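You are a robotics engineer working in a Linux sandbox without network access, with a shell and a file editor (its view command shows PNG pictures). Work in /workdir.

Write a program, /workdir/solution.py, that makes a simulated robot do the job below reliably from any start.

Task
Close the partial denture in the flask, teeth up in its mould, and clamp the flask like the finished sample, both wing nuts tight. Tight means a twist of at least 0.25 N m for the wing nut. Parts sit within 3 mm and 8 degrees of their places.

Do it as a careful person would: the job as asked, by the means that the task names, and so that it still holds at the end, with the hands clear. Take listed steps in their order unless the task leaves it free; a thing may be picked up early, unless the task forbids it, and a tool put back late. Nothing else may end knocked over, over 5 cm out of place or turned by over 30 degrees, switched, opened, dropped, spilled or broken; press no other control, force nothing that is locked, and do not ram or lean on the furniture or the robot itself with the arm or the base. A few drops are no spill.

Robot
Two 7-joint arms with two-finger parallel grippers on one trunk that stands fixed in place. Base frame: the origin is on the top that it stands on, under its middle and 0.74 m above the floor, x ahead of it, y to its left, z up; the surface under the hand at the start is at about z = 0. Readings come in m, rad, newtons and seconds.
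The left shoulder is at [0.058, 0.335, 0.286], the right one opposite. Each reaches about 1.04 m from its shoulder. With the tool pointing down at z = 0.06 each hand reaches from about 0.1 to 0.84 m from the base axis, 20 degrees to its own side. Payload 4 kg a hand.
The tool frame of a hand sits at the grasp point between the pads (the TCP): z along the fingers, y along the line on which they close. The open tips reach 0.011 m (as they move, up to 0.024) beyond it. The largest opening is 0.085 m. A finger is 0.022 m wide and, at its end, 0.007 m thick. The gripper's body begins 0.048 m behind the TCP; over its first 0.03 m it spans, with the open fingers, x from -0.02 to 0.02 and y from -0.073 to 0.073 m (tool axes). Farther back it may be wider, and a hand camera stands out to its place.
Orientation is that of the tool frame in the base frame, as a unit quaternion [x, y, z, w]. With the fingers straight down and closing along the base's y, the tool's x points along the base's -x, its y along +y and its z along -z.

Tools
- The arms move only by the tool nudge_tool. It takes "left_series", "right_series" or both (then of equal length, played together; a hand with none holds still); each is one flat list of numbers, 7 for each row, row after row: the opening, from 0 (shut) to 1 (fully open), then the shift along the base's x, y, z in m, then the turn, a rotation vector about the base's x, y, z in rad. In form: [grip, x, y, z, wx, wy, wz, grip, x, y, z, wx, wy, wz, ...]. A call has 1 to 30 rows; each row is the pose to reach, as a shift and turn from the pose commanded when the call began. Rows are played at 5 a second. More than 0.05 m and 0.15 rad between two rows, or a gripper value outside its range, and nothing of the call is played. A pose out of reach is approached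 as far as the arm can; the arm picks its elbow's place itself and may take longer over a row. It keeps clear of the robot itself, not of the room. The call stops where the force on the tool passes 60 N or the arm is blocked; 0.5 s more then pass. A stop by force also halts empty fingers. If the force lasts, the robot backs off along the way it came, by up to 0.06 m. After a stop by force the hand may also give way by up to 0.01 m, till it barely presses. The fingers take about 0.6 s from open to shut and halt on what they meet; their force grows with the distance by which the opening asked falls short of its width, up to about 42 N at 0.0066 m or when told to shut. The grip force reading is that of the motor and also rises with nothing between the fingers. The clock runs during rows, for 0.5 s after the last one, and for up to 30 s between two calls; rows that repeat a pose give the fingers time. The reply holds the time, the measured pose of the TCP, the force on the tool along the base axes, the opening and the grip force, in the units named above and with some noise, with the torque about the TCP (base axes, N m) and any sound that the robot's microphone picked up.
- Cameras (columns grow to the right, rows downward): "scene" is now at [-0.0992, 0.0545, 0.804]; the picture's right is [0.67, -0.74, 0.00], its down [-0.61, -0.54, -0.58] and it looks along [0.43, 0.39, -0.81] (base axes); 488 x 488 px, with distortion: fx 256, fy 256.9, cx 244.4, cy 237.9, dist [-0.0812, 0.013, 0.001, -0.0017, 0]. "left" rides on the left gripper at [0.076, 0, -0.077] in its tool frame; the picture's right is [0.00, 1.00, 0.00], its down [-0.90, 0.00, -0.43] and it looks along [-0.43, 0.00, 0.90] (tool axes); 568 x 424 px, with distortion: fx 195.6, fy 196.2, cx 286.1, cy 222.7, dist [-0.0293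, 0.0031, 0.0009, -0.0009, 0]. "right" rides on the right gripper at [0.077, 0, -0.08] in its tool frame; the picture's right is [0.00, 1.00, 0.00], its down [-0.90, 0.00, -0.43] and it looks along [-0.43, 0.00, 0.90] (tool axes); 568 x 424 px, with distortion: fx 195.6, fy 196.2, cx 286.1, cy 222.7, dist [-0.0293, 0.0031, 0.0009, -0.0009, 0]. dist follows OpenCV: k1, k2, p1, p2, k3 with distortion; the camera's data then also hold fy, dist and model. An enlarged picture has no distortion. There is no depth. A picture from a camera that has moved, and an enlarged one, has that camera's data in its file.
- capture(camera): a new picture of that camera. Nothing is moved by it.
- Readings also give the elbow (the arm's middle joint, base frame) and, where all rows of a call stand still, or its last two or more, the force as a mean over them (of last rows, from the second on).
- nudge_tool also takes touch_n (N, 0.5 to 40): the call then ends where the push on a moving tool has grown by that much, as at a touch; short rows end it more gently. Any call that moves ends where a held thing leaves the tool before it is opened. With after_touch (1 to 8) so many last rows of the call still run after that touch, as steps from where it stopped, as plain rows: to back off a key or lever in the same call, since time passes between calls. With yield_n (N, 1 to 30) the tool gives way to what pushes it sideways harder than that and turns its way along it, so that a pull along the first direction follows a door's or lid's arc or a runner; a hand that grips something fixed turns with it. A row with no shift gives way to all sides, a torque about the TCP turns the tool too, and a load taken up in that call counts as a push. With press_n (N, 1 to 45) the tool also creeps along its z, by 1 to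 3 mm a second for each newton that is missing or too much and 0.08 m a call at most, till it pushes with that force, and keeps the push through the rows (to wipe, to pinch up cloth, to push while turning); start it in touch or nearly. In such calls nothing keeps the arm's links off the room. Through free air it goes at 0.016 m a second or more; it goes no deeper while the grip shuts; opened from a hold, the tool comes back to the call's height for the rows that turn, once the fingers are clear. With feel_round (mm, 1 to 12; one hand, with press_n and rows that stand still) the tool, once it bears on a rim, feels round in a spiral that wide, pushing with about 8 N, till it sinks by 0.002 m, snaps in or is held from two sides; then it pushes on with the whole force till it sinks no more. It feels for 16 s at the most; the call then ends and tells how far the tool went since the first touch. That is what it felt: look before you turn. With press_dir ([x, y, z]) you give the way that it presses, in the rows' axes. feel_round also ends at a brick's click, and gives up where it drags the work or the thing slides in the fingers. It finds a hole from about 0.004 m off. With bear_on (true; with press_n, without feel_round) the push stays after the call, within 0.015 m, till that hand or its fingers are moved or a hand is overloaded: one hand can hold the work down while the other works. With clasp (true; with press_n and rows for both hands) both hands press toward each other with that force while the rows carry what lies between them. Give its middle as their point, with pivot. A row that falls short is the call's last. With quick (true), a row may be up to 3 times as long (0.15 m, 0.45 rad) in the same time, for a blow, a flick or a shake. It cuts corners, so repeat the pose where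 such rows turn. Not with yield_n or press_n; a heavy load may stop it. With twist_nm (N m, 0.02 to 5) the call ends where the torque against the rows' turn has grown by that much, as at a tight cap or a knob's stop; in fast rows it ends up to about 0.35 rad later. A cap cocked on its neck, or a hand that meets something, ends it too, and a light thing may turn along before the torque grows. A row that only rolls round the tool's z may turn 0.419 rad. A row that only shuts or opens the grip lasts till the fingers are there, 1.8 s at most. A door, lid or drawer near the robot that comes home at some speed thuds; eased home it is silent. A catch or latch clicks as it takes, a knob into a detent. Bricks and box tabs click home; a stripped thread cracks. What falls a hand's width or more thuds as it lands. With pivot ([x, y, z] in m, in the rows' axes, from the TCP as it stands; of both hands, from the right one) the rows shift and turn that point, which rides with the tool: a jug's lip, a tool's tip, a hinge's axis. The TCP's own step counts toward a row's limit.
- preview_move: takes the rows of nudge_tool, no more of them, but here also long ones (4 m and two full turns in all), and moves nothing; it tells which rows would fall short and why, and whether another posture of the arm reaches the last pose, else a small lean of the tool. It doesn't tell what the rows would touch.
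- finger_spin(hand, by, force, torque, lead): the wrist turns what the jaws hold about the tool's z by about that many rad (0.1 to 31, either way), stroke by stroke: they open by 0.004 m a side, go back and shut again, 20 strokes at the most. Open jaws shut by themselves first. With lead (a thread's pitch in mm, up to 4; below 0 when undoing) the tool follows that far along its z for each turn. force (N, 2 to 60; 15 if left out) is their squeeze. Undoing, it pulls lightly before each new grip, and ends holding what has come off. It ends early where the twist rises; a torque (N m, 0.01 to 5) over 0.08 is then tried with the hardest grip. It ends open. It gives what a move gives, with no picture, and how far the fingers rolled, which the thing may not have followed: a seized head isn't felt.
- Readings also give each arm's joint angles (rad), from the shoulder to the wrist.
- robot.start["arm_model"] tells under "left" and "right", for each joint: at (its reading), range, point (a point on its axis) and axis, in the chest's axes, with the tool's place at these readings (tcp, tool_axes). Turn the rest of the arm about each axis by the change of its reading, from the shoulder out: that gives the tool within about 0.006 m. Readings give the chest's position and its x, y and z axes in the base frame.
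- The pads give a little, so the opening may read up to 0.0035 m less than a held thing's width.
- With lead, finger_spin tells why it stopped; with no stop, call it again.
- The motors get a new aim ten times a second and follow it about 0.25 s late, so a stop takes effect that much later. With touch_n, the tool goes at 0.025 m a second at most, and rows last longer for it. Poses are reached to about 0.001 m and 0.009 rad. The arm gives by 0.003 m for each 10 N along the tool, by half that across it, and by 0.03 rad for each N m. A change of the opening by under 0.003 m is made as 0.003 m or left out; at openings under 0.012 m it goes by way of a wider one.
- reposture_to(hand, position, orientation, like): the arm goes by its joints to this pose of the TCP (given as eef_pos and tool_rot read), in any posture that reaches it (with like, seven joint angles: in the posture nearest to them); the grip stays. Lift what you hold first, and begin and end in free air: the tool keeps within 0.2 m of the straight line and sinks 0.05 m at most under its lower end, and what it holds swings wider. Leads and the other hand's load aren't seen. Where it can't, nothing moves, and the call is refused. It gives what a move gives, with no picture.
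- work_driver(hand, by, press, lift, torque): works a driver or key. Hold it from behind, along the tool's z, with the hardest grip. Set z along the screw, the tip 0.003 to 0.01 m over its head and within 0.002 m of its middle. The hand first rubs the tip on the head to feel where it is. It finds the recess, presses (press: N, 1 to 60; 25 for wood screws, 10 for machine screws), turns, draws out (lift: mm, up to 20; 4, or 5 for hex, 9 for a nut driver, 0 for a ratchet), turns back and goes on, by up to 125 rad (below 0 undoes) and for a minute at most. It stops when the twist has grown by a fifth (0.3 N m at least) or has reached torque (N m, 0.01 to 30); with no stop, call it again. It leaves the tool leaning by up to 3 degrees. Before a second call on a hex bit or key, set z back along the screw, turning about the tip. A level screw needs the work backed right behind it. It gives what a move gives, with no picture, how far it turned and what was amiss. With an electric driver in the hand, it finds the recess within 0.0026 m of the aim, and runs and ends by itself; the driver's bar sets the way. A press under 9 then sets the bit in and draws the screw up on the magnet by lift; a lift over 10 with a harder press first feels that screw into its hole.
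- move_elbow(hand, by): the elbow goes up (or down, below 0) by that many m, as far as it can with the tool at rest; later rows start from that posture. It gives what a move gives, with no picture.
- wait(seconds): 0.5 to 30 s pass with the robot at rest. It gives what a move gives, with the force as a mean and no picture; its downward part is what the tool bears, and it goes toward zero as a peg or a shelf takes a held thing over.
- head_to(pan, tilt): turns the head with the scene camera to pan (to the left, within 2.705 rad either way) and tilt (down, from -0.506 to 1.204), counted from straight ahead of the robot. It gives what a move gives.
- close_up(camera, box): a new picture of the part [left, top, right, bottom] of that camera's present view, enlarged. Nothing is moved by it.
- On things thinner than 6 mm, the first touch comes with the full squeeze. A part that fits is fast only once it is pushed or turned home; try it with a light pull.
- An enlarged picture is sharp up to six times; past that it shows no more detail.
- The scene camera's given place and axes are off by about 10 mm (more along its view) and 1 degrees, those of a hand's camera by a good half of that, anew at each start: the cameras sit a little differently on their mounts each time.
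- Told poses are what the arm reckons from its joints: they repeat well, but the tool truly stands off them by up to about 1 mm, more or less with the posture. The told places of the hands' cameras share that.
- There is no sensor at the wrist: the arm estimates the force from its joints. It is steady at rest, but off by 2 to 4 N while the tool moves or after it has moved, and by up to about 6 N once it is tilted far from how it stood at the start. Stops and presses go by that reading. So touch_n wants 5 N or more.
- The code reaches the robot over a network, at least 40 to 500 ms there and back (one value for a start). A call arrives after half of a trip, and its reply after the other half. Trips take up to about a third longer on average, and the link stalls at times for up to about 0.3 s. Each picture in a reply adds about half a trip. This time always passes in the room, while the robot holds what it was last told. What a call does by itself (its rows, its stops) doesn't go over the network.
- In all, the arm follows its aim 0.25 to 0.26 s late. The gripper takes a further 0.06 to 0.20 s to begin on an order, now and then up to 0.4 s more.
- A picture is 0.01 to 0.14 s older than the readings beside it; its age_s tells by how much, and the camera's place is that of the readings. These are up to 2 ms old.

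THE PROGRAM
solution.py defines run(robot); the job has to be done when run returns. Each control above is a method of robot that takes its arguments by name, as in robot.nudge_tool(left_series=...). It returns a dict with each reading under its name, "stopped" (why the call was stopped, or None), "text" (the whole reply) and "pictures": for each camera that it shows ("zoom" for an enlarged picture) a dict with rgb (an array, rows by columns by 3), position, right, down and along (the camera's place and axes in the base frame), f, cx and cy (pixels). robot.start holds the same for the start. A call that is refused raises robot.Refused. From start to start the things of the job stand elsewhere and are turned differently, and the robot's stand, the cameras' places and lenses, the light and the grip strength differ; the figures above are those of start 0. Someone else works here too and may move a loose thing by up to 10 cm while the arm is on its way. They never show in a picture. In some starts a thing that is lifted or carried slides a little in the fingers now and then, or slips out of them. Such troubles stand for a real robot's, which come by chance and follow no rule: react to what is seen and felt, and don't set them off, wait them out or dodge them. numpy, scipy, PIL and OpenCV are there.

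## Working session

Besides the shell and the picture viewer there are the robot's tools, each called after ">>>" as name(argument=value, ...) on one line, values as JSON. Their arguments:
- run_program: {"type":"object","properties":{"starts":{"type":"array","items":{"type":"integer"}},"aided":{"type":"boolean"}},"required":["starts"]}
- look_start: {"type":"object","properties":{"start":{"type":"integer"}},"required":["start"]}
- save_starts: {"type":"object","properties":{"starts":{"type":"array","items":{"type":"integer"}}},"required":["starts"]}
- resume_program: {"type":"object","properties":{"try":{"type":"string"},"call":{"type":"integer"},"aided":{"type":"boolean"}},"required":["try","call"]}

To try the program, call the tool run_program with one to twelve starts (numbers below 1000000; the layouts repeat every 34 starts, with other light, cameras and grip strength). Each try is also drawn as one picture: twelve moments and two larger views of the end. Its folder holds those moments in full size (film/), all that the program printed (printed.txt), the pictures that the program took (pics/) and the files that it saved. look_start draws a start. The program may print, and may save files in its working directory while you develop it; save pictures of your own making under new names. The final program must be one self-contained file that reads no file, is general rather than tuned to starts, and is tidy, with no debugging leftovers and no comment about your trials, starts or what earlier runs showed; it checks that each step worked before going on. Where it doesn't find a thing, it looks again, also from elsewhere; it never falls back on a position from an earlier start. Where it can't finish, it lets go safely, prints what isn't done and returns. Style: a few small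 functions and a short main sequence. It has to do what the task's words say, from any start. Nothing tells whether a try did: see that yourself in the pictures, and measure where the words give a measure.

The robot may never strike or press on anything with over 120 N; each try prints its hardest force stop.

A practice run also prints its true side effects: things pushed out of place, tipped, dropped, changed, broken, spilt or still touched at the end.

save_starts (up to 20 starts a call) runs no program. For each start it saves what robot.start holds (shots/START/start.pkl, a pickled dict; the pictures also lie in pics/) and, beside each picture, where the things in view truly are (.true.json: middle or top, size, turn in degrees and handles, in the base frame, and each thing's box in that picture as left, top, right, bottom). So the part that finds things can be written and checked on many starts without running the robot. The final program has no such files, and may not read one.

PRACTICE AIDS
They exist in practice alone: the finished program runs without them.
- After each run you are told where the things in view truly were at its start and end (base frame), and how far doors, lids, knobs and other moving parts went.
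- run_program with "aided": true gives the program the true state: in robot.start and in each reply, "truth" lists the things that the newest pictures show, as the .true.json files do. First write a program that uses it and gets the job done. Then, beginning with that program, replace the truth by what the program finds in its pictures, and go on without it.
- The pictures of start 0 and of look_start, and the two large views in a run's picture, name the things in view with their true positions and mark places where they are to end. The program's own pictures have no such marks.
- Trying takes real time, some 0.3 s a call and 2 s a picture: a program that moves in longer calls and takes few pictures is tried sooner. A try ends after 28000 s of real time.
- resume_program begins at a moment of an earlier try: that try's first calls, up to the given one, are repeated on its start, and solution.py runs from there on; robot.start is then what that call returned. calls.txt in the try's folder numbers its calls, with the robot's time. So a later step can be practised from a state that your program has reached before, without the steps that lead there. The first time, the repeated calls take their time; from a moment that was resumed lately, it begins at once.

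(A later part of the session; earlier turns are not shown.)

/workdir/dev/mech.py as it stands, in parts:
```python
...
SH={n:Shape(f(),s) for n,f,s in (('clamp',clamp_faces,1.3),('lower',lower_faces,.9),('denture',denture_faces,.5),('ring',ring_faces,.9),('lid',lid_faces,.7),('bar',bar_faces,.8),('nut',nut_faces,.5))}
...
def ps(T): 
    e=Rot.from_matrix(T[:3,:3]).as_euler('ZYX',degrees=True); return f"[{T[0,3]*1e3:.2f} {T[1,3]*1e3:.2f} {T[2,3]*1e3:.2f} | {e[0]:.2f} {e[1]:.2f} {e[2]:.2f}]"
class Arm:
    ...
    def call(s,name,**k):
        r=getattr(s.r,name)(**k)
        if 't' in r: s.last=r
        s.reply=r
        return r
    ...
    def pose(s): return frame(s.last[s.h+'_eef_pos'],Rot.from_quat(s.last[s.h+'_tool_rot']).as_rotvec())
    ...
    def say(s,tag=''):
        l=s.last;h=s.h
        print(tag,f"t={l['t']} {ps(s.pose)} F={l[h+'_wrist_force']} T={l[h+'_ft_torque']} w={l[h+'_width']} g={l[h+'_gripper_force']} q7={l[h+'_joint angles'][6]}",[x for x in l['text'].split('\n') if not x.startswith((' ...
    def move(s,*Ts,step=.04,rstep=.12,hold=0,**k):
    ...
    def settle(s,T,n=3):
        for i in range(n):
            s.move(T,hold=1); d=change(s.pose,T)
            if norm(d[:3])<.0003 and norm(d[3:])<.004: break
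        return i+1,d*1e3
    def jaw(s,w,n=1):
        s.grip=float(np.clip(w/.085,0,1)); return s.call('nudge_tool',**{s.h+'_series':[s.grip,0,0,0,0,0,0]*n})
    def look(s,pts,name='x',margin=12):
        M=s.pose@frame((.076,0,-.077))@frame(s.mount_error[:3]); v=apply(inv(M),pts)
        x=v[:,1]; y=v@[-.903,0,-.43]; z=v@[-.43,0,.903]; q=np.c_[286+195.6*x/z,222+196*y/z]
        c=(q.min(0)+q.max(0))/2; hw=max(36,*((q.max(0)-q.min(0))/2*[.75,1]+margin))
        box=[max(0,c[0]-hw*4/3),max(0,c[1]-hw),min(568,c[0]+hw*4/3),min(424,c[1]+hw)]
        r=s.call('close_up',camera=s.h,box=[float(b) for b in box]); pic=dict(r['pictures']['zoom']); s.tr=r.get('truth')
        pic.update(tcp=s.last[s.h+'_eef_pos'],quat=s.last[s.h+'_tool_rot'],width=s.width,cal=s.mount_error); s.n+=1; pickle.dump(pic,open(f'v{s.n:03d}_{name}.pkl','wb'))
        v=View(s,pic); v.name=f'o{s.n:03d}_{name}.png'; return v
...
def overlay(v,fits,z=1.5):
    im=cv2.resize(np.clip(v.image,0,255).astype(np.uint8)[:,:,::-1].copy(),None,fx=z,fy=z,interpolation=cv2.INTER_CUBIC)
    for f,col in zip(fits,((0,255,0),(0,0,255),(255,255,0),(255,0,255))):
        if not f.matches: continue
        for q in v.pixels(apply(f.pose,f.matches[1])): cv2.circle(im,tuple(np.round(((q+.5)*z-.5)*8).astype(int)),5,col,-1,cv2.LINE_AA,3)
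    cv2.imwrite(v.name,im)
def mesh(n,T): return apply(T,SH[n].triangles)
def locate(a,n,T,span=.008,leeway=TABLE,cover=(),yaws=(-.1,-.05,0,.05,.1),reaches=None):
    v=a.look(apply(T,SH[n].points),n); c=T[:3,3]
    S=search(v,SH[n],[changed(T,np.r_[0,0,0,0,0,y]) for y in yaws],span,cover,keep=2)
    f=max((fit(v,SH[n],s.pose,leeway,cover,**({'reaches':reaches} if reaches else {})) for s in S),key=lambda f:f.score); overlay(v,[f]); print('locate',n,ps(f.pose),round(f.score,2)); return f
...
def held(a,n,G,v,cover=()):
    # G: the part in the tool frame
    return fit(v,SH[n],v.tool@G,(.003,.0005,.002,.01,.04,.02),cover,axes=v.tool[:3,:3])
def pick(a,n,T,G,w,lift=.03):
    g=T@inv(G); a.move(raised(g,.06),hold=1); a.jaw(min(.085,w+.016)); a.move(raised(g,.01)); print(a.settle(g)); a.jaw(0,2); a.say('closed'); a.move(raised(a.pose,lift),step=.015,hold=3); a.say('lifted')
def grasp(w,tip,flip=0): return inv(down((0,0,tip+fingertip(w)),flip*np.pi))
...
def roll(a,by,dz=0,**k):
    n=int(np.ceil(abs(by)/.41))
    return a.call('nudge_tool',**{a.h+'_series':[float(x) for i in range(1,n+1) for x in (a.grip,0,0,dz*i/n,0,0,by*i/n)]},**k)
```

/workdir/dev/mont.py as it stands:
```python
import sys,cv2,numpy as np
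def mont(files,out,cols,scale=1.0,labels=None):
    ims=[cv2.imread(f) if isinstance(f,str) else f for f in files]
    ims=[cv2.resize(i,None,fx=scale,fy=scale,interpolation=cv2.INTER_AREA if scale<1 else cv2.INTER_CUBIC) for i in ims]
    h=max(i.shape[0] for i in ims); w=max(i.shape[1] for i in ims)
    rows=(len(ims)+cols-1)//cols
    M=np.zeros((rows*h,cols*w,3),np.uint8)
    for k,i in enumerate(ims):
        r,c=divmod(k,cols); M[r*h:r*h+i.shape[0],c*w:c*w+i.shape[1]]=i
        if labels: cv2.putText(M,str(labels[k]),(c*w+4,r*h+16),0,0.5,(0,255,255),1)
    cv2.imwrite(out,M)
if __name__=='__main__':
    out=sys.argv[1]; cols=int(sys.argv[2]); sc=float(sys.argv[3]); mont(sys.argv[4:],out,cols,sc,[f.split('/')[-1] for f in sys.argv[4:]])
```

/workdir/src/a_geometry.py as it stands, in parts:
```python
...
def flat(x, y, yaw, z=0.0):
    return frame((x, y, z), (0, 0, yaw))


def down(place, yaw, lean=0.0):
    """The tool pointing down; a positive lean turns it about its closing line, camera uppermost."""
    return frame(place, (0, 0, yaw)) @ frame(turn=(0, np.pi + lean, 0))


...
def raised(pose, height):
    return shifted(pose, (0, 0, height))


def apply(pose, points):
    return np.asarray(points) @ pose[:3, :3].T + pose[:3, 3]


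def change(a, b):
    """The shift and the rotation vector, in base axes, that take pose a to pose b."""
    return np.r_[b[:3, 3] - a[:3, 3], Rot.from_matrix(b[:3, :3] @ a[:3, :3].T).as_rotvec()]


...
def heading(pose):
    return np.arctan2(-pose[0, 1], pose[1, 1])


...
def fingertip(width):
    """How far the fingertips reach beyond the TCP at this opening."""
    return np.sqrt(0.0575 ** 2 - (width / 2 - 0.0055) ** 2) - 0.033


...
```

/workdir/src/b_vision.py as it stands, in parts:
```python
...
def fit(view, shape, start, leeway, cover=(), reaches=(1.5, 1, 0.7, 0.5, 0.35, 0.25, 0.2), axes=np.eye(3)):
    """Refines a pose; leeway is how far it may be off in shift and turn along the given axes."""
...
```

>>> resume_program(try="010_start0", call=204, aided=true)

```text
start 0: the program ran to its end; ended at 302 s after 30 calls; force stops 0; side effects: wj flask nut l is still touched; picture: runs/011_start0/film.png
truly, at the start (base frame, m): flask clamp middle [0.429, 0.599, 0.047], turned 1.0 degrees; lower flask half middle [0.467, 0.446, 0.016], turned 173.0 degrees; partial denture middle [0.223, 0.511, 0.008], turned -144.0 degrees; flask ring middle [0.246, 0.714, 0.012], turned -63.0 degrees; flask lid middle [0.338, 0.425, 0.008], turned 58.0 degrees; pressure bar middle [0.211, 0.355, 0.005], turned 92.0 degrees; wing nut middle [0.254, 0.597, 0.009], turned 69.0 degrees; wing nut middle [0.353, 0.73, 0.009], turned 139.0 degrees; folded yellow t-shirt middle [0.352, -0.105, 0.031], turned 91.0 degrees; folded yellow t-shirt middle [0.349, -0.109, 0.01], turned 89.0 degrees; finished sample middle [0.104, 0.52, 0.049], turned 105.0 degrees
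truly, at the end (base frame, m): flask clamp middle [0.429, 0.599, 0.047], turned 1.0 degrees; lower flask half middle [0.43, 0.599, 0.028], turned -179.0 degrees; flask ring middle [0.43, 0.599, 0.046], turned 1.0 degrees; flask lid middle [0.431, 0.599, 0.06], turned 1.0 degrees; pressure bar middle [0.43, 0.599, 0.072], turned 2.0 degrees; wing nut middle [0.487, 0.6, 0.094], turned -178.0 degrees; wing nut middle [0.471, 0.42, 0.011], turned -178.0 degrees; folded yellow t-shirt middle [0.352, -0.105, 0.031], turned 91.0 degrees; folded yellow t-shirt middle [0.349, -0.109, 0.01], turned 89.0 degrees; finished sample middle [0.104, 0.52, 0.049], turned 105.0 degrees
 -157.33 0.04 -0.00] 0.54
(3, array([-0.574 , -0.4408,  0.1217,  6.669 , -2.7429, -5.0626]))
closed t=273.9 [356.80 456.10 26.90 | -157.04 -0.29 -179.71] F=[-1.0, 0.8, -0.5] T=[0.0, -0.2, -0.05] w=0.0172 g=42.1 q7=-2.69 []
lifted t=275.5 [356.30 456.20 57.40 | -157.04 -0.29 -179.71] F=[-0.8, 0.0, -2.1] T=[-0.06, -0.09, -0.05] w=0.0172 g=41.8 q7=-2.731 []
(3, array([ 0.2873,  0.9147,  0.9217, -1.3402, -7.0861, -1.6859]))
held [0.39 -0.89 26.27 | 1.58 -0.41 -179.67] 0.587845066374162 clamp [427.16 599.39 -0.79 | 0.93 0.27 0.07] 0.4552047312664131 [0.4856 0.6002 0.0925] bar [428.22 599.98 66.69 | 1.46 0.11 -0.32] 0.6400435147992105 [0.4862 0.6015 0.0766]
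   truth flask clamp [0.429, 0.599, 0.047] 1.0 0 [0.0, 0.094] {}
   truth wing nut [0.486, 0.599, 0.124] 90.0 1 [0.113, 0.135] {}
   truth wing nut [0.471, 0.42, 0.011] -178.0 0 [0.0, 0.021] {}
(3, array([-0.3495,  0.0912, -0.6318,  1.5119, -0.03  ,  0.4074]))
held [0.48 -0.86 26.34 | 1.71 -0.25 -179.44] 0.5705917596177207 clamp [427.37 600.56 1.62 | 1.15 0.11 0.01] 0.44282913779052596 [0.4855 0.6017 0.0951] bar [428.14 600.33 66.93 | 1.11 0.04 -0.06] 0.5085248628328556 [0.4861 0.6015 0.0769]
   truth flask clamp [0.429, 0.599, 0.047] 1.0 0 [0.0, 0.094] {}
   truth wing nut [0.488, 0.599, 0.112] 91.0 2 [0.102, 0.123] {}
   truth wing nut [0.471, 0.42, 0.011] -178.0 0 [0.0, 0.021] {}
(3, array([ 0.0704,  0.2489, -0.1547, -1.1463, -4.1058, -3.0167]))
down t=292.0 [485.60 600.60 113.60 | 93.08 -0.32 179.83] F=[-0.8, 0.5, -0.1] T=[-0.07, -0.07, -0.13] w=0.0168 g=41.8 q7=-1.044 []
[-0.5704 -0.5489 -6.3453  1.0746  6.9327  3.0229]
   truth wing nut [0.487, 0.6, 0.098] 92.0 2 [0.087, 0.109] {}
   truth wing nut [0.471, 0.42, 0.011] -178.0 0 [0.0, 0.021] {}
turned t=295.4 [486.50 600.70 110.70 | 2.87 -0.33 179.65] F=[-1.2, -2.1, 5.7] T=[-0.07, 0.04, -0.01] w=0.0168 g=41.7 q7=0.278 []
   truth wing nut [0.487, 0.6, 0.095] 2.0 0 [0.084, 0.105] {}
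   truth wing nut [0.471, 0.42, 0.011] -178.0 0 [0.0, 0.021] {}
turned t=298.5 [486.70 600.50 110.30 | -87.00 -0.32 179.83] F=[-1.7, -0.8, 5.2] T=[-0.37, 0.01, -0.11] w=0.0168 g=41.8 q7=1.593 []
   truth wing nut [0.487, 0.6, 0.094] -88.0 0 [0.084, 0.105] {}
   truth wing nut [0.471, 0.42, 0.011] -178.0 0 [0.0, 0.021] {}
turned t=301.7 [486.70 600.10 109.90 | -177.02 -0.33 179.65] F=[-1.5, -1.4, 3.9] T=[-0.07, 0.08, 0.03] w=0.0168 g=42.5 q7=2.957 []
   truth wing nut [0.487, 0.6, 0.094] -178.0 0 [0.083, 0.105] {}
   truth wing nut [0.471, 0.42, 0.011] -178.0 0 [0.0, 0.021] {}
```

```bash
cd /workdir; head -c 4000 runs/011_start0/printed.txt; ls runs/011_start0; python dev/mont.py dev/m1.png 2 0.7 runs/011_start0/o002*.png runs/011_start0/o003*.png
```

```text
over t=266.1 [359.80 452.20 77.10 | -157.04 0.16 179.80] F=[-0.7, 0.3, -1.3] T=[-0.13, -0.02, -0.07] w=0.0564 g=0.0 q7=-2.838 []
locate nut [356.23 455.66 0.64 | -157.33 0.04 -0.00] 0.54
(3, array([-0.574 , -0.4408,  0.1217,  6.669 , -2.7429, -5.0626]))
closed t=273.9 [356.80 456.10 26.90 | -157.04 -0.29 -179.71] F=[-1.0, 0.8, -0.5] T=[0.0, -0.2, -0.05] w=0.0172 g=42.1 q7=-2.69 []
lifted t=275.5 [356.30 456.20 57.40 | -157.04 -0.29 -179.71] F=[-0.8, 0.0, -2.1] T=[-0.06, -0.09, -0.05] w=0.0172 g=41.8 q7=-2.731 []
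(3, array([ 0.2873,  0.9147,  0.9217, -1.3402, -7.0861, -1.6859]))
held [0.39 -0.89 26.27 | 1.58 -0.41 -179.67] 0.587845066374162 clamp [427.16 599.39 -0.79 | 0.93 0.27 0.07] 0.4552047312664131 [0.4856 0.6002 0.0925] bar [428.22 599.98 66.69 | 1.46 0.11 -0.32] 0.6400435147992105 [0.4862 0.6015 0.0766]
   truth flask clamp [0.429, 0.599, 0.047] 1.0 0 [0.0, 0.094] {}
   truth wing nut [0.486, 0.599, 0.124] 90.0 1 [0.113, 0.135] {}
   truth wing nut [0.471, 0.42, 0.011] -178.0 0 [0.0, 0.021] {}
(3, array([-0.3495,  0.0912, -0.6318,  1.5119, -0.03  ,  0.4074]))
held [0.48 -0.86 26.34 | 1.71 -0.25 -179.44] 0.5705917596177207 clamp [427.37 600.56 1.62 | 1.15 0.11 0.01] 0.44282913779052596 [0.4855 0.6017 0.0951] bar [428.14 600.33 66.93 | 1.11 0.04 -0.06] 0.5085248628328556 [0.4861 0.6015 0.0769]
   truth flask clamp [0.429, 0.599, 0.047] 1.0 0 [0.0, 0.094] {}
   truth wing nut [0.488, 0.599, 0.112] 91.0 2 [0.102, 0.123] {}
   truth wing nut [0.471, 0.42, 0.011] -178.0 0 [0.0, 0.021] {}
(3, array([ 0.0704,  0.2489, -0.1547, -1.1463, -4.1058, -3.0167]))
down t=292.0 [485.60 600.60 113.60 | 93.08 -0.32 179.83] F=[-0.8, 0.5, -0.1] T=[-0.07, -0.07, -0.13] w=0.0168 g=41.8 q7=-1.044 []
[-0.5704 -0.5489 -6.3453  1.0746  6.9327  3.0229]
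   truth wing nut [0.487, 0.6, 0.098] 92.0 2 [0.087, 0.109] {}
   truth wing nut [0.471, 0.42, 0.011] -178.0 0 [0.0, 0.021] {}
turned t=295.4 [486.50 600.70 110.70 | 2.87 -0.33 179.65] F=[-1.2, -2.1, 5.7] T=[-0.07, 0.04, -0.01] w=0.0168 g=41.7 q7=0.278 []
   truth wing nut [0.487, 0.6, 0.095] 2.0 0 [0.084, 0.105] {}
   truth wing nut [0.471, 0.42, 0.011] -178.0 0 [0.0, 0.021] {}
turned t=298.5 [486.70 600.50 110.30 | -87.00 -0.32 179.83] F=[-1.7, -0.8, 5.2] T=[-0.37, 0.01, -0.11] w=0.0168 g=41.8 q7=1.593 []
   truth wing nut [0.487, 0.6, 0.094] -88.0 0 [0.084, 0.105] {}
   truth wing nut [0.471, 0.42, 0.011] -178.0 0 [0.0, 0.021] {}
turned t=301.7 [486.70 600.10 109.90 | -177.02 -0.33 179.65] F=[-1.5, -1.4, 3.9] T=[-0.07, 0.08, 0.03] w=0.0168 g=42.5 q7=2.957 []
   truth wing nut [0.487, 0.6, 0.094] -178.0 0 [0.083, 0.105] {}
   truth wing nut [0.471, 0.42, 0.011] -178.0 0 [0.0, 0.021] {}
calls.txt
film
film.png
o001_nut.png
o002_nut_on.png
o003_nut_on.png
pics
printed.txt
solution.py
v001_nut.pkl
v002_nut_on.pkl
v003_nut_on.pkl
v004_nut_on.pkl
v005_nut_on.pkl
v006_nut_on.pkl
v007_nut_on.pkl
```

```bash
cd /workdir; tail -n 2 runs/011_start0/calls.txt; cat > solution.py <<'E'
exec(open('/workdir/dev/mech.py').read())
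def run(robot):
    a=Arm(robot,'left',[0.0041,0.0065,-0.0169,0.0098,-0.0073,-0.0016]); d=np.radians
    G=grasp(.017,.0025,1)
    def tr():
        a.look(apply(a.pose@G,SH['nut'].points),'nut_on')
        print('   ',[(t['name'][:10],t['centre'],t['yaw'],t['foot_top_z'][0]) for t in a.tr if ('nut' in t['name'] and t['centre'][2]>.05) or 'clamp' in t['name']])
    for i in range(12):
        a.jaw(.052); roll(a,np.pi); a.jaw(0); a.say('closed')
        r=roll(a,-np.pi,-.00075,twist_nm=.3); a.say('turned'); tr()
        if r['stopped']: break
    a.call('wait',seconds=1); a.say('rest')
    for i in range(5):
        r=roll(a,-.05); a.say('more'); tr()
E
```

```text
233 301.7 s nudge_tool
234 301.8 s close_up
```

>>> resume_program(try="011_start0", call=233, aided=true)

```text
start 0: the program ran to its end; ended at 429 s after 71 calls; force stops 0; side effects: wj flask bar is still touched; wj flask nut l is still touched; picture: runs/012_start0/film.png
truly, at the start (base frame, m): flask clamp middle [0.429, 0.599, 0.047], turned 1.0 degrees; lower flask half middle [0.467, 0.446, 0.016], turned 173.0 degrees; partial denture middle [0.223, 0.511, 0.008], turned -144.0 degrees; flask ring middle [0.246, 0.714, 0.012], turned -63.0 degrees; flask lid middle [0.338, 0.425, 0.008], turned 58.0 degrees; pressure bar middle [0.211, 0.355, 0.005], turned 92.0 degrees; wing nut middle [0.254, 0.597, 0.009], turned 69.0 degrees; wing nut middle [0.353, 0.73, 0.009], turned 139.0 degrees; folded yellow t-shirt middle [0.352, -0.105, 0.031], turned 91.0 degrees; folded yellow t-shirt middle [0.349, -0.109, 0.01], turned 89.0 degrees; finished sample middle [0.104, 0.52, 0.049], turned 105.0 degrees
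truly, at the end (base frame, m): flask clamp middle [0.43, 0.599, 0.047], turned 2.0 degrees; lower flask half middle [0.43, 0.6, 0.028], turned -178.0 degrees; flask ring middle [0.43, 0.6, 0.046], turned 2.0 degrees; flask lid middle [0.431, 0.599, 0.059], turned 1.0 degrees; pressure bar middle [0.43, 0.599, 0.075], turned 2.0 degrees; wing nut middle [0.488, 0.601, 0.087], turned -164.0 degrees; wing nut middle [0.471, 0.42, 0.011], turned -178.0 degrees; folded yellow t-shirt middle [0.352, -0.105, 0.031], turned 91.0 degrees; folded yellow t-shirt middle [0.349, -0.109, 0.01], turned 89.0 degrees; finished sample middle [0.104, 0.52, 0.049], turned 105.0 degrees
1.5 q7=2.943 []
    [('flask clam', [0.429, 0.599, 0.047], 2.0, 0.0), ('wing nut', [0.487, 0.601, 0.088], -2.0, 0.078)]
closed t=399.1 [486.10 601.10 101.30 | 2.98 -0.68 179.75] F=[-0.2, 1.5, 1.3] T=[0.16, 0.0, -0.01] w=0.0168 g=41.6 q7=1.281 []
turned t=401.7 [486.50 600.90 100.20 | -177.25 -0.11 179.77] F=[2.9, -0.1, 0.4] T=[-0.05, -0.02, 0.04] w=0.0168 g=41.8 q7=2.946 []
    [('flask clam', [0.429, 0.599, 0.047], 2.0, 0.0), ('wing nut', [0.487, 0.601, 0.088], 179.0, 0.077)]
closed t=407.2 [486.40 601.70 100.70 | 2.75 -0.34 179.76] F=[-0.1, 1.4, 2.4] T=[0.02, -0.23, -0.06] w=0.0191 g=41.2 q7=1.278 []
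turned t=411.1 [486.50 601.20 100.20 | -177.02 -0.22 179.54] F=[1.0, 2.5, 0.9] T=[-0.11, -0.21, -0.04] w=0.0168 g=41.7 q7=2.944 []
    [('flask clam', [0.43, 0.599, 0.047], 2.0, 0.0), ('wing nut', [0.487, 0.601, 0.087], -2.0, 0.077)]
closed t=417.1 [485.40 602.20 99.20 | 2.75 -0.33 179.53] F=[-0.3, 0.9, 1.1] T=[-0.01, -0.08, -0.09] w=0.0215 g=41.9 q7=1.285 []
turned t=422.0 [485.70 601.00 100.10 | -176.68 -0.22 179.65] F=[-2.5, 1.1, 3.2] T=[-0.11, -0.27, 0.05] w=0.0168 g=41.6 q7=2.943 []
    [('flask clam', [0.43, 0.599, 0.047], 2.0, 0.0), ('wing nut', [0.488, 0.601, 0.087], -150.0, 0.076)]
rest t=423.8 [485.70 601.10 100.10 | -177.02 -0.22 179.77] F=[-1.6, 0.4, 2.8] T=[-0.01, -0.25, -0.03] w=0.0168 g=41.7 q7=2.948 []
more t=424.7 [485.70 601.10 100.10 | -179.77 -0.23 179.77] F=[-1.9, 0.4, 3.0] T=[-0.09, -0.17, 0.19] w=0.0168 g=41.8 q7=2.991 []
    [('flask clam', [0.43, 0.599, 0.047], 2.0, 0.0), ('wing nut', [0.488, 0.601, 0.087], -153.0, 0.076)]
more t=425.7 [485.70 601.20 100.10 | 177.48 -0.23 179.78] F=[-2.8, 1.3, 2.9] T=[-0.29, 0.0, 0.17] w=0.0168 g=42.0 q7=3.035 []
    [('flask clam', [0.43, 0.599, 0.047], 2.0, 0.0), ('wing nut', [0.488, 0.601, 0.087], -156.0, 0.076)]
more t=426.7 [485.70 601.20 100.10 | 174.61 -0.24 179.78] F=[-2.6, 0.6, 2.1] T=[-0.16, -0.06, 0.08] w=0.0168 g=41.7 q7=3.058 []
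    [('flask clam', [0.43, 0.599, 0.047], 2.0, 0.0), ('wing nut', [0.488, 0.601, 0.087], -159.0, 0.076)]
more t=427.7 [485.80 601.30 100.10 | 171.63 -0.36 179.80] F=[-3.1, 1.4, 2.5] T=[-0.21, -0.08, 0.02] w=0.0168 g=42.2 q7=3.061 []
    [('flask clam', [0.43, 0.599, 0.047], 2.0, 0.0), ('wing nut', [0.488, 0.601, 0.087], -162.0, 0.076)]
more t=428.7 [485.90 601.30 100.10 | 168.75 -0.36 179.81] F=[-2.8, 1.3, 3.0] T=[0.01, -0.22, 0.02] w=0.0168 g=41.4 q7=3.06 []
    [('flask clam', [0.43, 0.599, 0.047], 2.0, 0.0), ('wing nut', [0.488, 0.601, 0.087], -164.0, 0.076)]
```

```bash
cd /workdir; cut -c1-330 runs/012_start0/printed.txt | head -c 7000
```

```text
closed t=308.2 [485.40 600.60 107.60 | 2.87 -0.45 179.53] F=[0.4, -1.7, 1.2] T=[-0.38, 0.06, -0.03] w=0.0168 g=41.7 q7=1.285 []
turned t=310.9 [487.70 600.30 106.40 | -177.25 0.12 179.77] F=[0.9, -1.2, 0.0] T=[-0.35, -0.29, -0.02] w=0.0168 g=41.6 q7=2.955 []
    [('flask clam', [0.429, 0.599, 0.047], 1.0, 0.0), ('wing nut', [0.487, 0.6, 0.093], 2.0, 0.083)]
closed t=318.4 [485.50 600.80 107.10 | 2.87 -0.45 179.76] F=[-0.4, -2.5, 0.2] T=[0.16, -0.02, -0.12] w=0.0168 g=41.3 q7=1.274 []
turned t=322.6 [487.40 600.50 105.90 | -177.25 0.00 179.89] F=[1.4, -2.6, -0.4] T=[-0.25, -0.3, 0.01] w=0.0168 g=41.9 q7=2.955 []
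    [('flask clam', [0.429, 0.599, 0.047], 1.0, 0.0), ('wing nut', [0.487, 0.6, 0.093], -178.0, 0.082)]
closed t=329.3 [485.30 600.80 106.20 | 3.09 -0.33 179.65] F=[-0.9, -0.9, -0.1] T=[-0.13, -0.19, 0.05] w=0.0168 g=41.6 q7=1.272 []
turned t=332.0 [487.50 600.80 105.10 | -177.48 0.11 -180.00] F=[1.6, -4.0, -0.5] T=[0.12, -0.31, -0.02] w=0.0168 g=41.8 q7=2.958 []
    [('flask clam', [0.429, 0.599, 0.047], 2.0, 0.0), ('wing nut', [0.487, 0.601, 0.092], 2.0, 0.082)]
closed t=339.6 [485.20 601.00 105.60 | 2.86 -0.34 179.88] F=[-2.0, -1.2, -0.9] T=[0.09, -0.06, 0.13] w=0.0168 g=41.7 q7=1.274 []
turned t=342.4 [487.80 600.90 104.40 | -177.48 0.12 179.77] F=[2.0, -2.2, -0.3] T=[-0.24, -0.18, -0.06] w=0.0168 g=41.9 q7=2.957 []
    [('flask clam', [0.429, 0.599, 0.047], 2.0, 0.0), ('wing nut', [0.487, 0.601, 0.092], -179.0, 0.081)]
closed t=350.3 [485.50 601.10 104.60 | 3.09 -0.45 179.87] F=[-0.4, -3.9, -0.1] T=[0.38, 0.05, -0.01] w=0.0168 g=41.8 q7=1.272 []
turned t=353.0 [487.50 601.00 103.30 | -177.48 0.23 179.89] F=[2.1, -2.0, 1.2] T=[0.02, -0.22, 0.06] w=0.0168 g=41.8 q7=2.957 []
    [('flask clam', [0.429, 0.599, 0.047], 2.0, 0.0), ('wing nut', [0.487, 0.601, 0.091], 0.0, 0.08)]
closed t=360.6 [485.40 601.30 103.90 | 2.98 -0.34 179.76] F=[-1.9, -0.6, 0.2] T=[-0.2, 0.01, -0.01] w=0.0168 g=41.9 q7=1.276 []
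turned t=363.3 [487.70 600.90 102.50 | -177.59 0.00 179.89] F=[0.9, -2.7, 1.6] T=[0.04, -0.14, -0.06] w=0.0168 g=42.3 q7=2.96 []
    [('flask clam', [0.429, 0.599, 0.047], 2.0, 0.0), ('wing nut', [0.487, 0.601, 0.09], 180.0, 0.08)]
closed t=370.9 [485.30 601.20 103.10 | 2.75 -0.34 179.76] F=[-0.3, -1.5, 0.1] T=[0.01, 0.0, -0.01] w=0.0168 g=41.7 q7=1.285 []
turned t=373.6 [487.50 601.00 102.10 | -177.59 0.24 179.66] F=[2.9, -3.8, 0.4] T=[0.0, -0.1, 0.05] w=0.0168 g=41.7 q7=2.955 []
    [('flask clam', [0.429, 0.599, 0.047], 2.0, 0.0), ('wing nut', [0.487, 0.601, 0.09], -1.0, 0.079)]
closed t=381.4 [485.40 601.40 101.70 | 2.98 -0.34 179.88] F=[-0.9, -0.8, 1.6] T=[0.12, -0.2, 0.22] w=0.0168 g=41.9 q7=1.278 []
turned t=384.1 [487.60 601.10 100.60 | -177.25 0.24 179.66] F=[1.0, -2.9, -0.6] T=[0.06, -0.19, -0.05] w=0.0168 g=41.9 q7=2.95 []
    [('flask clam', [0.429, 0.599, 0.047], 2.0, 0.0), ('wing nut', [0.487, 0.601, 0.089], 178.0, 0.078)]
closed t=391.2 [486.00 601.50 101.10 | 3.09 -0.34 179.88] F=[-1.4, 2.1, 1.1] T=[-0.29, -0.16, 0.03] w=0.0168 g=41.7 q7=1.274 []
turned t=393.8 [486.80 600.90 100.40 | -176.91 0.01 179.66] F=[1.9, -0.6, 0.4] T=[0.13, 0.05, 0.11] w=0.0168 g=41.5 q7=2.943 []
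    [('flask clam', [0.429, 0.599, 0.047], 2.0, 0.0), ('wing nut', [0.487, 0.601, 0.088], -2.0, 0.078)]
closed t=399.1 [486.10 601.10 101.30 | 2.98 -0.68 179.75] F=[-0.2, 1.5, 1.3] T=[0.16, 0.0, -0.01] w=0.0168 g=41.6 q7=1.281 []
turned t=401.7 [486.50 600.90 100.20 | -177.25 -0.11 179.77] F=[2.9, -0.1, 0.4] T=[-0.05, -0.02, 0.04] w=0.0168 g=41.8 q7=2.946 []
    [('flask clam', [0.429, 0.599, 0.047], 2.0, 0.0), ('wing nut', [0.487, 0.601, 0.088], 179.0, 0.077)]
closed t=407.2 [486.40 601.70 100.70 | 2.75 -0.34 179.76] F=[-0.1, 1.4, 2.4] T=[0.02, -0.23, -0.06] w=0.0191 g=41.2 q7=1.278 []
turned t=411.1 [486.50 601.20 100.20 | -177.02 -0.22 179.54] F=[1.0, 2.5, 0.9] T=[-0.11, -0.21, -0.04] w=0.0168 g=41.7 q7=2.944 []
    [('flask clam', [0.43, 0.599, 0.047], 2.0, 0.0), ('wing nut', [0.487, 0.601, 0.087], -2.0, 0.077)]
closed t=417.1 [485.40 602.20 99.20 | 2.75 -0.33 179.53] F=[-0.3, 0.9, 1.1] T=[-0.01, -0.08, -0.09] w=0.0215 g=41.9 q7=1.285 []
turned t=422.0 [485.70 601.00 100.10 | -176.68 -0.22 179.65] F=[-2.5, 1.1, 3.2] T=[-0.11, -0.27, 0.05] w=0.0168 g=41.6 q7=2.943 []
    [('flask clam', [0.43, 0.599, 0.047], 2.0, 0.0), ('wing nut', [0.488, 0.601, 0.087], -150.0, 0.076)]
rest t=423.8 [485.70 601.10 100.10 | -177.02 -0.22 179.77] F=[-1.6, 0.4, 2.8] T=[-0.01, -0.25, -0.03] w=0.0168 g=41.7 q7=2.948 []
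more t=424.7 [485.70 601.10 100.10 | -179.77 -0.23 179.77] F=[-1.9, 0.4, 3.0] T=[-0.09, -0.17, 0.19] w=0.0168 g=41.8 q7=2.991 []
    [('flask clam', [0.43, 0.599, 0.047], 2.0, 0.0), ('wing nut', [0.488, 0.601, 0.087], -153.0, 0.076)]
more t=425.7 [485.70 601.20 100.10 | 177.48 -0.23 179.78] F=[-2.8, 1.3, 2.9] T=[-0.29, 0.0, 0.17] w=0.0168 g=42.0 q7=3.035 []
    [('flask clam', [0.43, 0.599, 0.047], 2.0, 0.0), ('wing nut', [0.488, 0.601, 0.087], -156.0, 0.076)]
more t=426.7 [485.70 601.20 100.10 | 174.61 -0.24 179.78] F=[-2.6, 0.6, 2.1] T=[-0.16, -0.06, 0.08] w=0.0168 g=41.7 q7=3.058 []
    [('flask clam', [0.43, 0.599, 0.047], 2.0, 0.0), ('wing nut', [0.488, 0.601, 0.087], -159.0, 0.076)]
more t=427.7 [485.80 601.30 100.10 | 171.63 -0.36 179.80] F=[-3.1, 1.4, 2.5] T=[-0.21, -0.08, 0.02] w=0.0168 g=42.2 q7=3.061 []
    [('flask clam', [0.43, 0.599, 0.047], 2.0, 0.0), ('wing nut', [0.488, 0.601, 0.087], -162.0, 0.076)]
more t=428.7 [485.90 601.30 100.10 | 168.75 -0.36 179.81] F=[-2.8, 1.3, 3.0] T=[0.01, -0.22, 0.02] w=0.0168 g=41.4 q7=3.06 []
    [('flask clam', [0.43, 0.599, 0.047], 2.0, 0.0), ('wing nut', [0.488, 0.601, 0.087], -164.0, 0.076)]
```

```bash
cd /workdir; cat > solution.py <<'E'
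exec(open('/workdir/dev/mech.py').read())
def run(robot):
    a=Arm(robot,'left',[0.0041,0.0065,-0.0169,0.0098,-0.0073,-0.0016]); d=np.radians
    G=grasp(.017,.004,1); C=flat(.4276,.6000,d(1.2))
    def tr():
        a.look(apply(a.pose@G,SH['nut'].points),'nut_on')
        print('   ',[(t['name'][:10],t['centre'],t['yaw'],t['foot_top_z'][0]) for t in a.tr if ('nut' in t['name'] and t['centre'][2]>.05) or 'clamp' in t['name'] or 'bar' in t['name']])
    a.jaw(.052); roll(a,np.pi); roll(a,np.pi/2); a.move(down((.4865,.6007,.083+.004+fingertip(.04)),d(93))); a.say('x')
    for i in range(9):
        a.jaw(0); r=roll(a,-np.pi,-.000625,twist_nm=.3); 
        if i%4==0: a.say('turned'); tr()
        a.jaw(.052); roll(a,np.pi)
    tr(); a.move(raised(a.pose,.06))
    N=flat(.469,.4214,d(-177.8)); g=N@inv(G); a.move(raised(g,.12),raised(g,.05),hold=1)
    N=locate(a,'nut',N).pose; N=flat(*N[:2,3],heading(N)); pick(a,'nut',N,G,.017)
    S=C@flat(-.058,0,np.pi/2,.0936); goal=lambda:S@inv(G); B=flat(.4285,.6003,d(1.2),.067)
    a.move(raised(a.pose,.16-a.pose[2,3]),raised(goal(),.04),raised(goal(),.01),hold=1)
    v=a.look(np.vstack([apply(a.pose@G,SH['nut'].points),apply(S,[(-.03,-.03,-.03),(.03,.03,-.03),(.03,-.03,-.03),(-.03,.03,-.03)])]),'nut_on')
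    f=held(a,'nut',G,v); G=inv(v.tool)@f.pose
    cov=[mesh('nut',f.pose),mesh('lower',C@flat(0,0,0,.012)),mesh('ring',C@flat(0,0,0,.034)),mesh('lid',C@flat(0,0,0,.052))]
    t=fit(v,SH['clamp'],C,(.002,.002,.0003,.004,.004,.01),cov+[mesh('bar',B)]); b=fit(v,SH['bar'],B,(.002,.002,.0003,.004,.004,.01),cov+[mesh('clamp',C)]); overlay(v,[f,t,b])
    print('held',ps(G),f.score,'clamp',ps(t.pose),t.score,apply(t.pose,(-.058,0,.0936)),'bar',ps(b.pose),b.score,apply(b.pose,(-.058,0,.01)))
    S[:2,3]=apply(b.pose,(-.058,0,.01))[:2]; print(a.settle(raised(goal(),.004)))
    a.move(raised(a.pose,-.02),step=.003,touch_n=6); a.say('down'); print(change(goal(),a.pose)*1e3); tr()
    roll(a,-np.pi,press_n=4); a.say('turned'); tr()
    a.call('finger_spin',hand='left',by=6.3,force=30,torque=.4,lead=1.25); a.say('spin'); tr()
E
```

```text
(no output)
```

>>> resume_program(try="011_start0", call=233, aided=true)

```text
start 0: the program ran to its end; ended at 436 s after 66 calls; force stops 0; side effects: none; picture: runs/013_start0/film.png
truly, at the start (base frame, m): flask clamp middle [0.429, 0.599, 0.047], turned 1.0 degrees; lower flask half middle [0.467, 0.446, 0.016], turned 173.0 degrees; partial denture middle [0.223, 0.511, 0.008], turned -144.0 degrees; flask ring middle [0.246, 0.714, 0.012], turned -63.0 degrees; flask lid middle [0.338, 0.425, 0.008], turned 58.0 degrees; pressure bar middle [0.211, 0.355, 0.005], turned 92.0 degrees; wing nut middle [0.254, 0.597, 0.009], turned 69.0 degrees; wing nut middle [0.353, 0.73, 0.009], turned 139.0 degrees; folded yellow t-shirt middle [0.352, -0.105, 0.031], turned 91.0 degrees; folded yellow t-shirt middle [0.349, -0.109, 0.01], turned 89.0 degrees; finished sample middle [0.104, 0.52, 0.049], turned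 105.0 degrees
truly, at the end (base frame, m): flask clamp middle [0.43, 0.599, 0.047], turned 1.0 degrees; lower flask half middle [0.431, 0.599, 0.028], turned -179.0 degrees; flask ring middle [0.431, 0.599, 0.046], turned 1.0 degrees; flask lid middle [0.431, 0.599, 0.06], turned 1.0 degrees; pressure bar middle [0.431, 0.599, 0.072], turned 2.0 degrees; wing nut middle [0.488, 0.601, 0.089], turned 70.0 degrees; wing nut middle [0.489, 0.345, 0.011], turned -179.0 degrees; folded yellow t-shirt middle [0.352, -0.105, 0.031], turned 91.0 degrees; folded yellow t-shirt middle [0.349, -0.109, 0.01], turned 89.0 degrees; finished sample middle [0.104, 0.52, 0.049], turned 105.0 degrees; sample sign middle [-0.011, 0.52, 0.081], turned 90.0 degrees
| 160.66 0.83 -179.91] F=[8.4, -0.8, 0.5] T=[-0.06, -0.28, 0.06] w=0.0396 g=42.1 q7=3.067 []
    [('flask clam', [0.431, 0.599, 0.047], 2.0, 0.0), ('pressure b', [0.431, 0.6, 0.072], 2.0, 0.067), ('wing nut', [0.488, 0.601, 0.091], 70.0, 0.081)]
turned t=403.6 [488.50 600.40 104.60 | 160.89 0.49 -179.85] F=[4.7, -0.7, -0.2] T=[-0.25, -0.32, 0.05] w=0.0396 g=42.1 q7=3.06 []
    [('flask clam', [0.43, 0.599, 0.047], 1.0, 0.0), ('pressure b', [0.431, 0.599, 0.072], 2.0, 0.067), ('wing nut', [0.488, 0.601, 0.089], 70.0, 0.078)]
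    [('flask clam', [0.43, 0.599, 0.047], 1.0, 0.0), ('pressure b', [0.431, 0.599, 0.072], 2.0, 0.067), ('wing nut', [0.488, 0.601, 0.089], 70.0, 0.078)]
locate nut [466.53 414.18 -0.04 | 175.92 -0.00 0.00] 0.03
(1, array([-0.068 ,  0.1758, -0.1783, -0.0712, -1.9994,  0.8534]))
closed t=422.6 [466.70 414.10 28.70 | 175.87 -0.11 -180.00] F=[-0.6, 0.5, -0.4] T=[-0.22, -0.05, -0.11] w=0.0 g=32.8 q7=2.752 []
lifted t=424.4 [467.10 414.30 58.80 | 175.87 -0.11 -180.00] F=[-1.2, 1.2, 0.0] T=[-0.26, 0.04, 0.1] w=0.0 g=32.9 q7=2.798 []
held [0.35 -0.44 30.36 | 0.67 0.12 179.87] 0.25218539332373 clamp [429.70 599.17 0.00 | 1.16 0.19 -0.04] 0.6322184163833884 [0.372  0.5981 0.0938] bar [428.96 600.00 65.92 | 1.13 0.04 0.30] 0.5575528953589367 [0.371  0.5988 0.076 ]
(3, array([ -45.8005,   98.4417,  -31.6413,   -3.0139,    4.1901, -760.3834]))
down t=432.1 [416.80 500.20 139.10 | 135.44 0.06 179.85] F=[-1.7, 0.3, 0.9] T=[-0.06, -0.21, -0.08] w=0.0 g=32.5 q7=3.063 []
[ 45.3005 -98.3417  15.1413   3.0139  -4.1901 760.3834]
    [('flask clam', [0.43, 0.599, 0.047], 1.0, 0.0), ('pressure b', [0.431, 0.599, 0.072], 2.0, 0.067), ('wing nut', [0.488, 0.601, 0.089], 70.0, 0.078)]
turned t=433.5 [416.40 499.10 139.30 | 134.97 0.14 179.45] F=[-1.0, 0.9, 0.6] T=[-0.13, -0.22, 0.17] w=0.0 g=32.4 q7=3.063 ['left hand out of reach, approached as far as the arm can: row 1 (row 1: joint 6, 7 at its end (1 is at the shoulder); short by 0.0 m and 0.384 rad)']
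    [('flask clam', [0.43, 0.599, 0.047], 1.0, 0.0), ('pressure b', [0.431, 0.599, 0.072], 2.0, 0.067), ('wing nut', [0.488, 0.601, 0.089], 70.0, 0.078)]
spin t=435.8 [416.70 498.80 139.40 | 134.97 0.14 179.45] F=[-1.0, 1.4, 0.3] T=[-0.17, -0.15, -0.01] w=0.0 g=32.6 q7=3.054 ['fingers rolled: 0.0', 'strokes: 0', 'stopped: the jaws are shut, and hold nothing']
    [('flask clam', [0.43, 0.599, 0.047], 1.0, 0.0), ('pressure b', [0.431, 0.599, 0.072], 2.0, 0.067), ('wing nut', [0.488, 0.601, 0.089], 70.0, 0.078)]
```

```bash
cd /workdir; cut -c1-330 runs/013_start0/printed.txt | head -n 14;  tail -n 8 runs/013_start0/calls.txt; python dev/mont.py dev/m1.png 2 0.7 runs/013_start0/o*nut_on.png runs/011_start0/o003*.png
```

```text
x t=316.3 [487.40 600.10 109.90 | -87.25 0.00 180.00] F=[-0.7, -0.6, 0.2] T=[0.05, -0.09, 0.08] w=0.0521 g=0.0 q7=2.672 []
turned t=323.2 [487.70 598.30 109.20 | 160.55 0.45 179.92] F=[2.1, -3.9, -0.1] T=[-0.28, -0.1, 0.08] w=0.0396 g=41.8 q7=3.056 ['left hand out of reach, approached as far as the arm can: row 6 (row 6: joint 7 at its end (1 is at the shoulder); short by 0.001 m and 0.401 rad)']
    [('flask clam', [0.43, 0.598, 0.047], 1.0, 0.0), ('pressure b', [0.43, 0.598, 0.072], 1.0, 0.067), ('wing nut', [0.488, 0.598, 0.094], 70.0, 0.083)]
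turned t=362.7 [489.30 601.20 106.50 | 160.66 0.83 -179.91] F=[8.4, -0.8, 0.5] T=[-0.06, -0.28, 0.06] w=0.0396 g=42.1 q7=3.067 []
    [('flask clam', [0.431, 0.599, 0.047], 2.0, 0.0), ('pressure b', [0.431, 0.6, 0.072], 2.0, 0.067), ('wing nut', [0.488, 0.601, 0.091], 70.0, 0.081)]
turned t=403.6 [488.50 600.40 104.60 | 160.89 0.49 -179.85] F=[4.7, -0.7, -0.2] T=[-0.25, -0.32, 0.05] w=0.0396 g=42.1 q7=3.06 []
    [('flask clam', [0.43, 0.599, 0.047], 1.0, 0.0), ('pressure b', [0.431, 0.599, 0.072], 2.0, 0.067), ('wing nut', [0.488, 0.601, 0.089], 70.0, 0.078)]
    [('flask clam', [0.43, 0.599, 0.047], 1.0, 0.0), ('pressure b', [0.431, 0.599, 0.072], 2.0, 0.067), ('wing nut', [0.488, 0.601, 0.089], 70.0, 0.078)]
locate nut [466.53 414.18 -0.04 | 175.92 -0.00 0.00] 0.03
(1, array([-0.068 ,  0.1758, -0.1783, -0.0712, -1.9994,  0.8534]))
closed t=422.6 [466.70 414.10 28.70 | 175.87 -0.11 -180.00] F=[-0.6, 0.5, -0.4] T=[-0.22, -0.05, -0.11] w=0.0 g=32.8 q7=2.752 []
lifted t=424.4 [467.10 414.30 58.80 | 175.87 -0.11 -180.00] F=[-1.2, 1.2, 0.0] T=[-0.26, 0.04, 0.1] w=0.0 g=32.9 q7=2.798 []
held [0.35 -0.44 30.36 | 0.67 0.12 179.87] 0.25218539332373 clamp [429.70 599.17 0.00 | 1.16 0.19 -0.04] 0.6322184163833884 [0.372  0.5981 0.0938] bar [428.96 600.00 65.92 | 1.13 0.04 0.30] 0.5575528953589367 [0.371  0.5988 0.076 ]
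(3, array([ -45.8005,   98.4417,  -31.6413,   -3.0139,    4.1901, -760.3834]))
292 429.3 s nudge_tool
293 430.1 s nudge_tool
294 432.1 s nudge_tool
295 432.2 s close_up
296 433.5 s nudge_tool
297 433.6 s close_up
298 435.8 s finger_spin
299 435.9 s close_up
```

View /workdir/dev/m1.png

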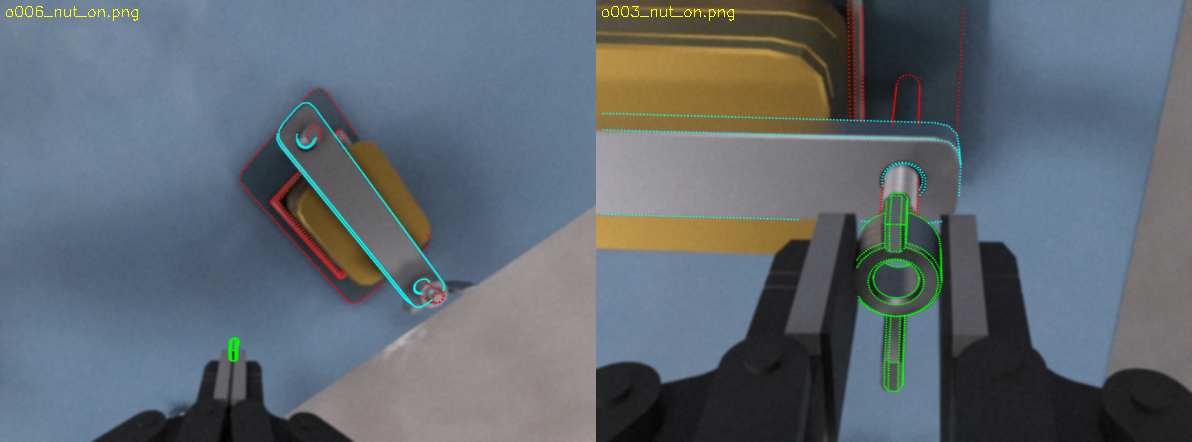

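```bash
cd /workdir; cat > solution.py <<'E'
exec(open('/workdir/dev/mech.py').read())
def run(robot):
    a=Arm(robot,'left',[0.0041,0.0065,-0.0169,0.0098,-0.0073,-0.0016]); d=np.radians
    G=grasp(.017,.004,1); C=flat(.4293,.5993,d(1.2))
    def tr():
        a.look(apply(a.pose@G,SH['nut'].points),'nut_tr')
        print('   ',[(t['name'][:10],t['centre'],t['yaw'],t['foot_top_z'][0]) for t in a.tr if ('nut' in t['name'] and t['centre'][2]>.05) or 'clamp' in t['name'] or 'bar' in t['name']])
    a.jaw(.05); N=flat(.488,.345,d(1)); g=N@inv(G); a.move(down((.45,.42,.16),d(60)),raised(g,.12),raised(g,.05),hold=1); a.say('over')
    N=locate(a,'nut',N).pose; N=flat(*N[:2,3],heading(N)); pick(a,'nut',N,G,.017)
    S=C@flat(-.058,0,-np.pi/2+np.pi,.0936); S=C@flat(-.058,0,-np.pi/2,.0936); goal=lambda:S@inv(G); B=flat(.4295,.5996,d(1.2),.067)
    a.move(raised(a.pose,.16-a.pose[2,3]),raised(goal(),.04),raised(goal(),.01),hold=1); a.say('hover')
    v=a.look(np.vstack([apply(a.pose@G,SH['nut'].points),apply(S,[(-.03,-.03,-.03),(.03,.03,-.03),(.03,-.03,-.03),(-.03,.03,-.03)])]),'nut_on')
    f=held(a,'nut',G,v); G=inv(v.tool)@f.pose
    cov=[mesh('nut',f.pose),mesh('lower',C@flat(0,0,0,.012)),mesh('ring',C@flat(0,0,0,.034)),mesh('lid',C@flat(0,0,0,.052))]
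    b=fit(v,SH['bar'],B,(.002,.002,.0003,.004,.004,.01),cov+[mesh('clamp',C)]); overlay(v,[f,b])
    print('held',ps(G),f.score,'bar',ps(b.pose),b.score,apply(b.pose,(-.058,0,.01)))
    S[:2,3]=apply(b.pose,(-.058,0,.01))[:2]; print(a.settle(raised(goal(),.004)))
    a.move(raised(a.pose,-.02),step=.003,touch_n=6); a.say('down'); print(change(goal(),a.pose)*1e3); tr()
    roll(a,-np.pi,press_n=4); a.say('turned'); tr()
    a.jaw(.052); roll(a,np.pi); a.jaw(0)
    a.call('finger_spin',hand='left',by=6.3,force=30,torque=.4,lead=1.25); a.say('spin'); tr()
E
```

```text
(no output)
```

>>> resume_program(try="013_start0", call=298, aided=true)

```text
start 0: the program ran to its end; ended at 508 s after 26 calls; force stops 0; side effects: none; picture: runs/014_start0/film.png
truly, at the start (base frame, m): flask clamp middle [0.429, 0.599, 0.047], turned 1.0 degrees; lower flask half middle [0.467, 0.446, 0.016], turned 173.0 degrees; partial denture middle [0.223, 0.511, 0.008], turned -144.0 degrees; flask ring middle [0.246, 0.714, 0.012], turned -63.0 degrees; flask lid middle [0.338, 0.425, 0.008], turned 58.0 degrees; pressure bar middle [0.211, 0.355, 0.005], turned 92.0 degrees; wing nut middle [0.254, 0.597, 0.009], turned 69.0 degrees; wing nut middle [0.353, 0.73, 0.009], turned 139.0 degrees; folded yellow t-shirt middle [0.352, -0.105, 0.031], turned 91.0 degrees; folded yellow t-shirt middle [0.349, -0.109, 0.01], turned 89.0 degrees; finished sample middle [0.104, 0.52, 0.049], turned 105.0 degrees
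truly, at the end (base frame, m): flask clamp middle [0.431, 0.597, 0.047], turned 0.0 degrees; lower flask half middle [0.432, 0.596, 0.028], turned -180.0 degrees; flask ring middle [0.432, 0.596, 0.046], turned 0.0 degrees; flask lid middle [0.433, 0.595, 0.06], turned 0.0 degrees; pressure bar middle [0.432, 0.596, 0.072], turned 0.0 degrees; wing nut middle [0.489, 0.597, 0.089], turned 69.0 degrees; wing nut middle [0.373, 0.597, 0.094], turned -56.0 degrees; finished sample middle [0.104, 0.52, 0.049], turned 105.0 degrees; folded yellow t-shirt middle [0.352, -0.105, 0.031], turned 91.0 degrees; folded yellow t-shirt middle [0.349, -0.109, 0.01], turned 89.0 degrees; sample sign middle [-0.011, 0.52, 0.081], turned 90.0 degrees; gauze box middle [-0.046, 0.74, 0.03], turned 81.0 degrees
over t=445.6 [487.80 344.60 77.90 | 0.57 0.00 179.89] F=[-1.6, 0.5, 0.5] T=[0.02, -0.32, -0.04] w=0.0495 g=0.0 q7=-0.792 []
locate nut [488.03 346.55 0.20 | -0.94 0.06 -0.04] 0.53
(3, array([-0.4718,  0.2547,  0.2217, -0.0654, -7.9994, -0.347 ]))
closed t=453.6 [488.40 346.60 28.40 | -0.92 0.34 180.00] F=[-0.9, -0.9, 1.5] T=[0.22, -0.13, -0.07] w=0.0168 g=41.8 q7=-0.834 []
lifted t=455.2 [488.70 346.10 58.50 | -0.92 0.34 180.00] F=[-1.5, 0.5, 0.0] T=[-0.21, -0.18, 0.09] w=0.0168 g=41.7 q7=-0.784 []
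hover t=459.4 [370.40 598.50 131.40 | -88.54 -0.00 -179.84] F=[0.5, 0.7, 0.6] T=[-0.07, 0.14, -0.08] w=0.0168 g=42.1 q7=1.211 []
held [0.87 0.62 27.82 | -1.59 -0.27 179.79] 0.5816064742606787 bar [429.51 598.86 66.92 | 1.43 -0.07 0.38] 0.6126623367887989 [0.3715 0.5973 0.0768]
(3, array([ 0.1347, -0.0645, -0.3826,  2.4533,  3.3222,  1.6665]))
down t=464.6 [371.60 598.50 112.70 | -90.49 -0.40 -179.76] F=[-0.5, 0.2, 0.6] T=[-0.04, -0.02, -0.07] w=0.0168 g=41.8 q7=1.232 ["stopped in row 6 (left hand): the force on the tool changed by as much as was asked; the commanded pose now lies on the row's line, as far along as the tool got"]
[-0.4347  0.1645 -8.7174 -2.4436 -0.4934 -1.673 ]
    [('flask clam', [0.43, 0.599, 0.047], 1.0, 0.0), ('pressure b', [0.431, 0.599, 0.072], 2.0, 0.067), ('wing nut', [0.488, 0.601, 0.089], 70.0, 0.078), ('wing nut', [0.372, 0.598, 0.095], 91.0, 0.084)]
turned t=468.9 [375.00 595.60 111.60 | 153.04 0.50 -179.88] F=[7.8, -1.5, -0.8] T=[-0.2, -0.04, -0.09] w=0.0168 g=42.2 q7=3.075 ['left hand out of reach, approached as far as the arm can: row 6 (row 6: joint 6, 7 at its end (1 is at the shoulder); short by 0.0 m and 0.314 rad)']
    [('flask clam', [0.431, 0.597, 0.047], 0.0, 0.0), ('pressure b', [0.432, 0.596, 0.072], 0.0, 0.067), ('wing nut', [0.489, 0.597, 0.089], 69.0, 0.078), ('wing nut', [0.373, 0.597, 0.095], -22.0, 0.084)]
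spin t=507.6 [372.10 596.70 109.90 | -28.13 -0.06 -179.75] F=[-1.3, -0.4, 0.5] T=[0.18, -0.14, 0.02] w=0.0261 g=0.0 q7=1.005 ['fingers rolled: 6.301', 'strokes: 4']
    [('flask clam', [0.431, 0.597, 0.047], 0.0, 0.0), ('pressure b', [0.432, 0.596, 0.072], 0.0, 0.067), ('wing nut', [0.489, 0.597, 0.089], 69.0, 0.078), ('wing nut', [0.373, 0.597, 0.094], -56.0, 0.084)]
```

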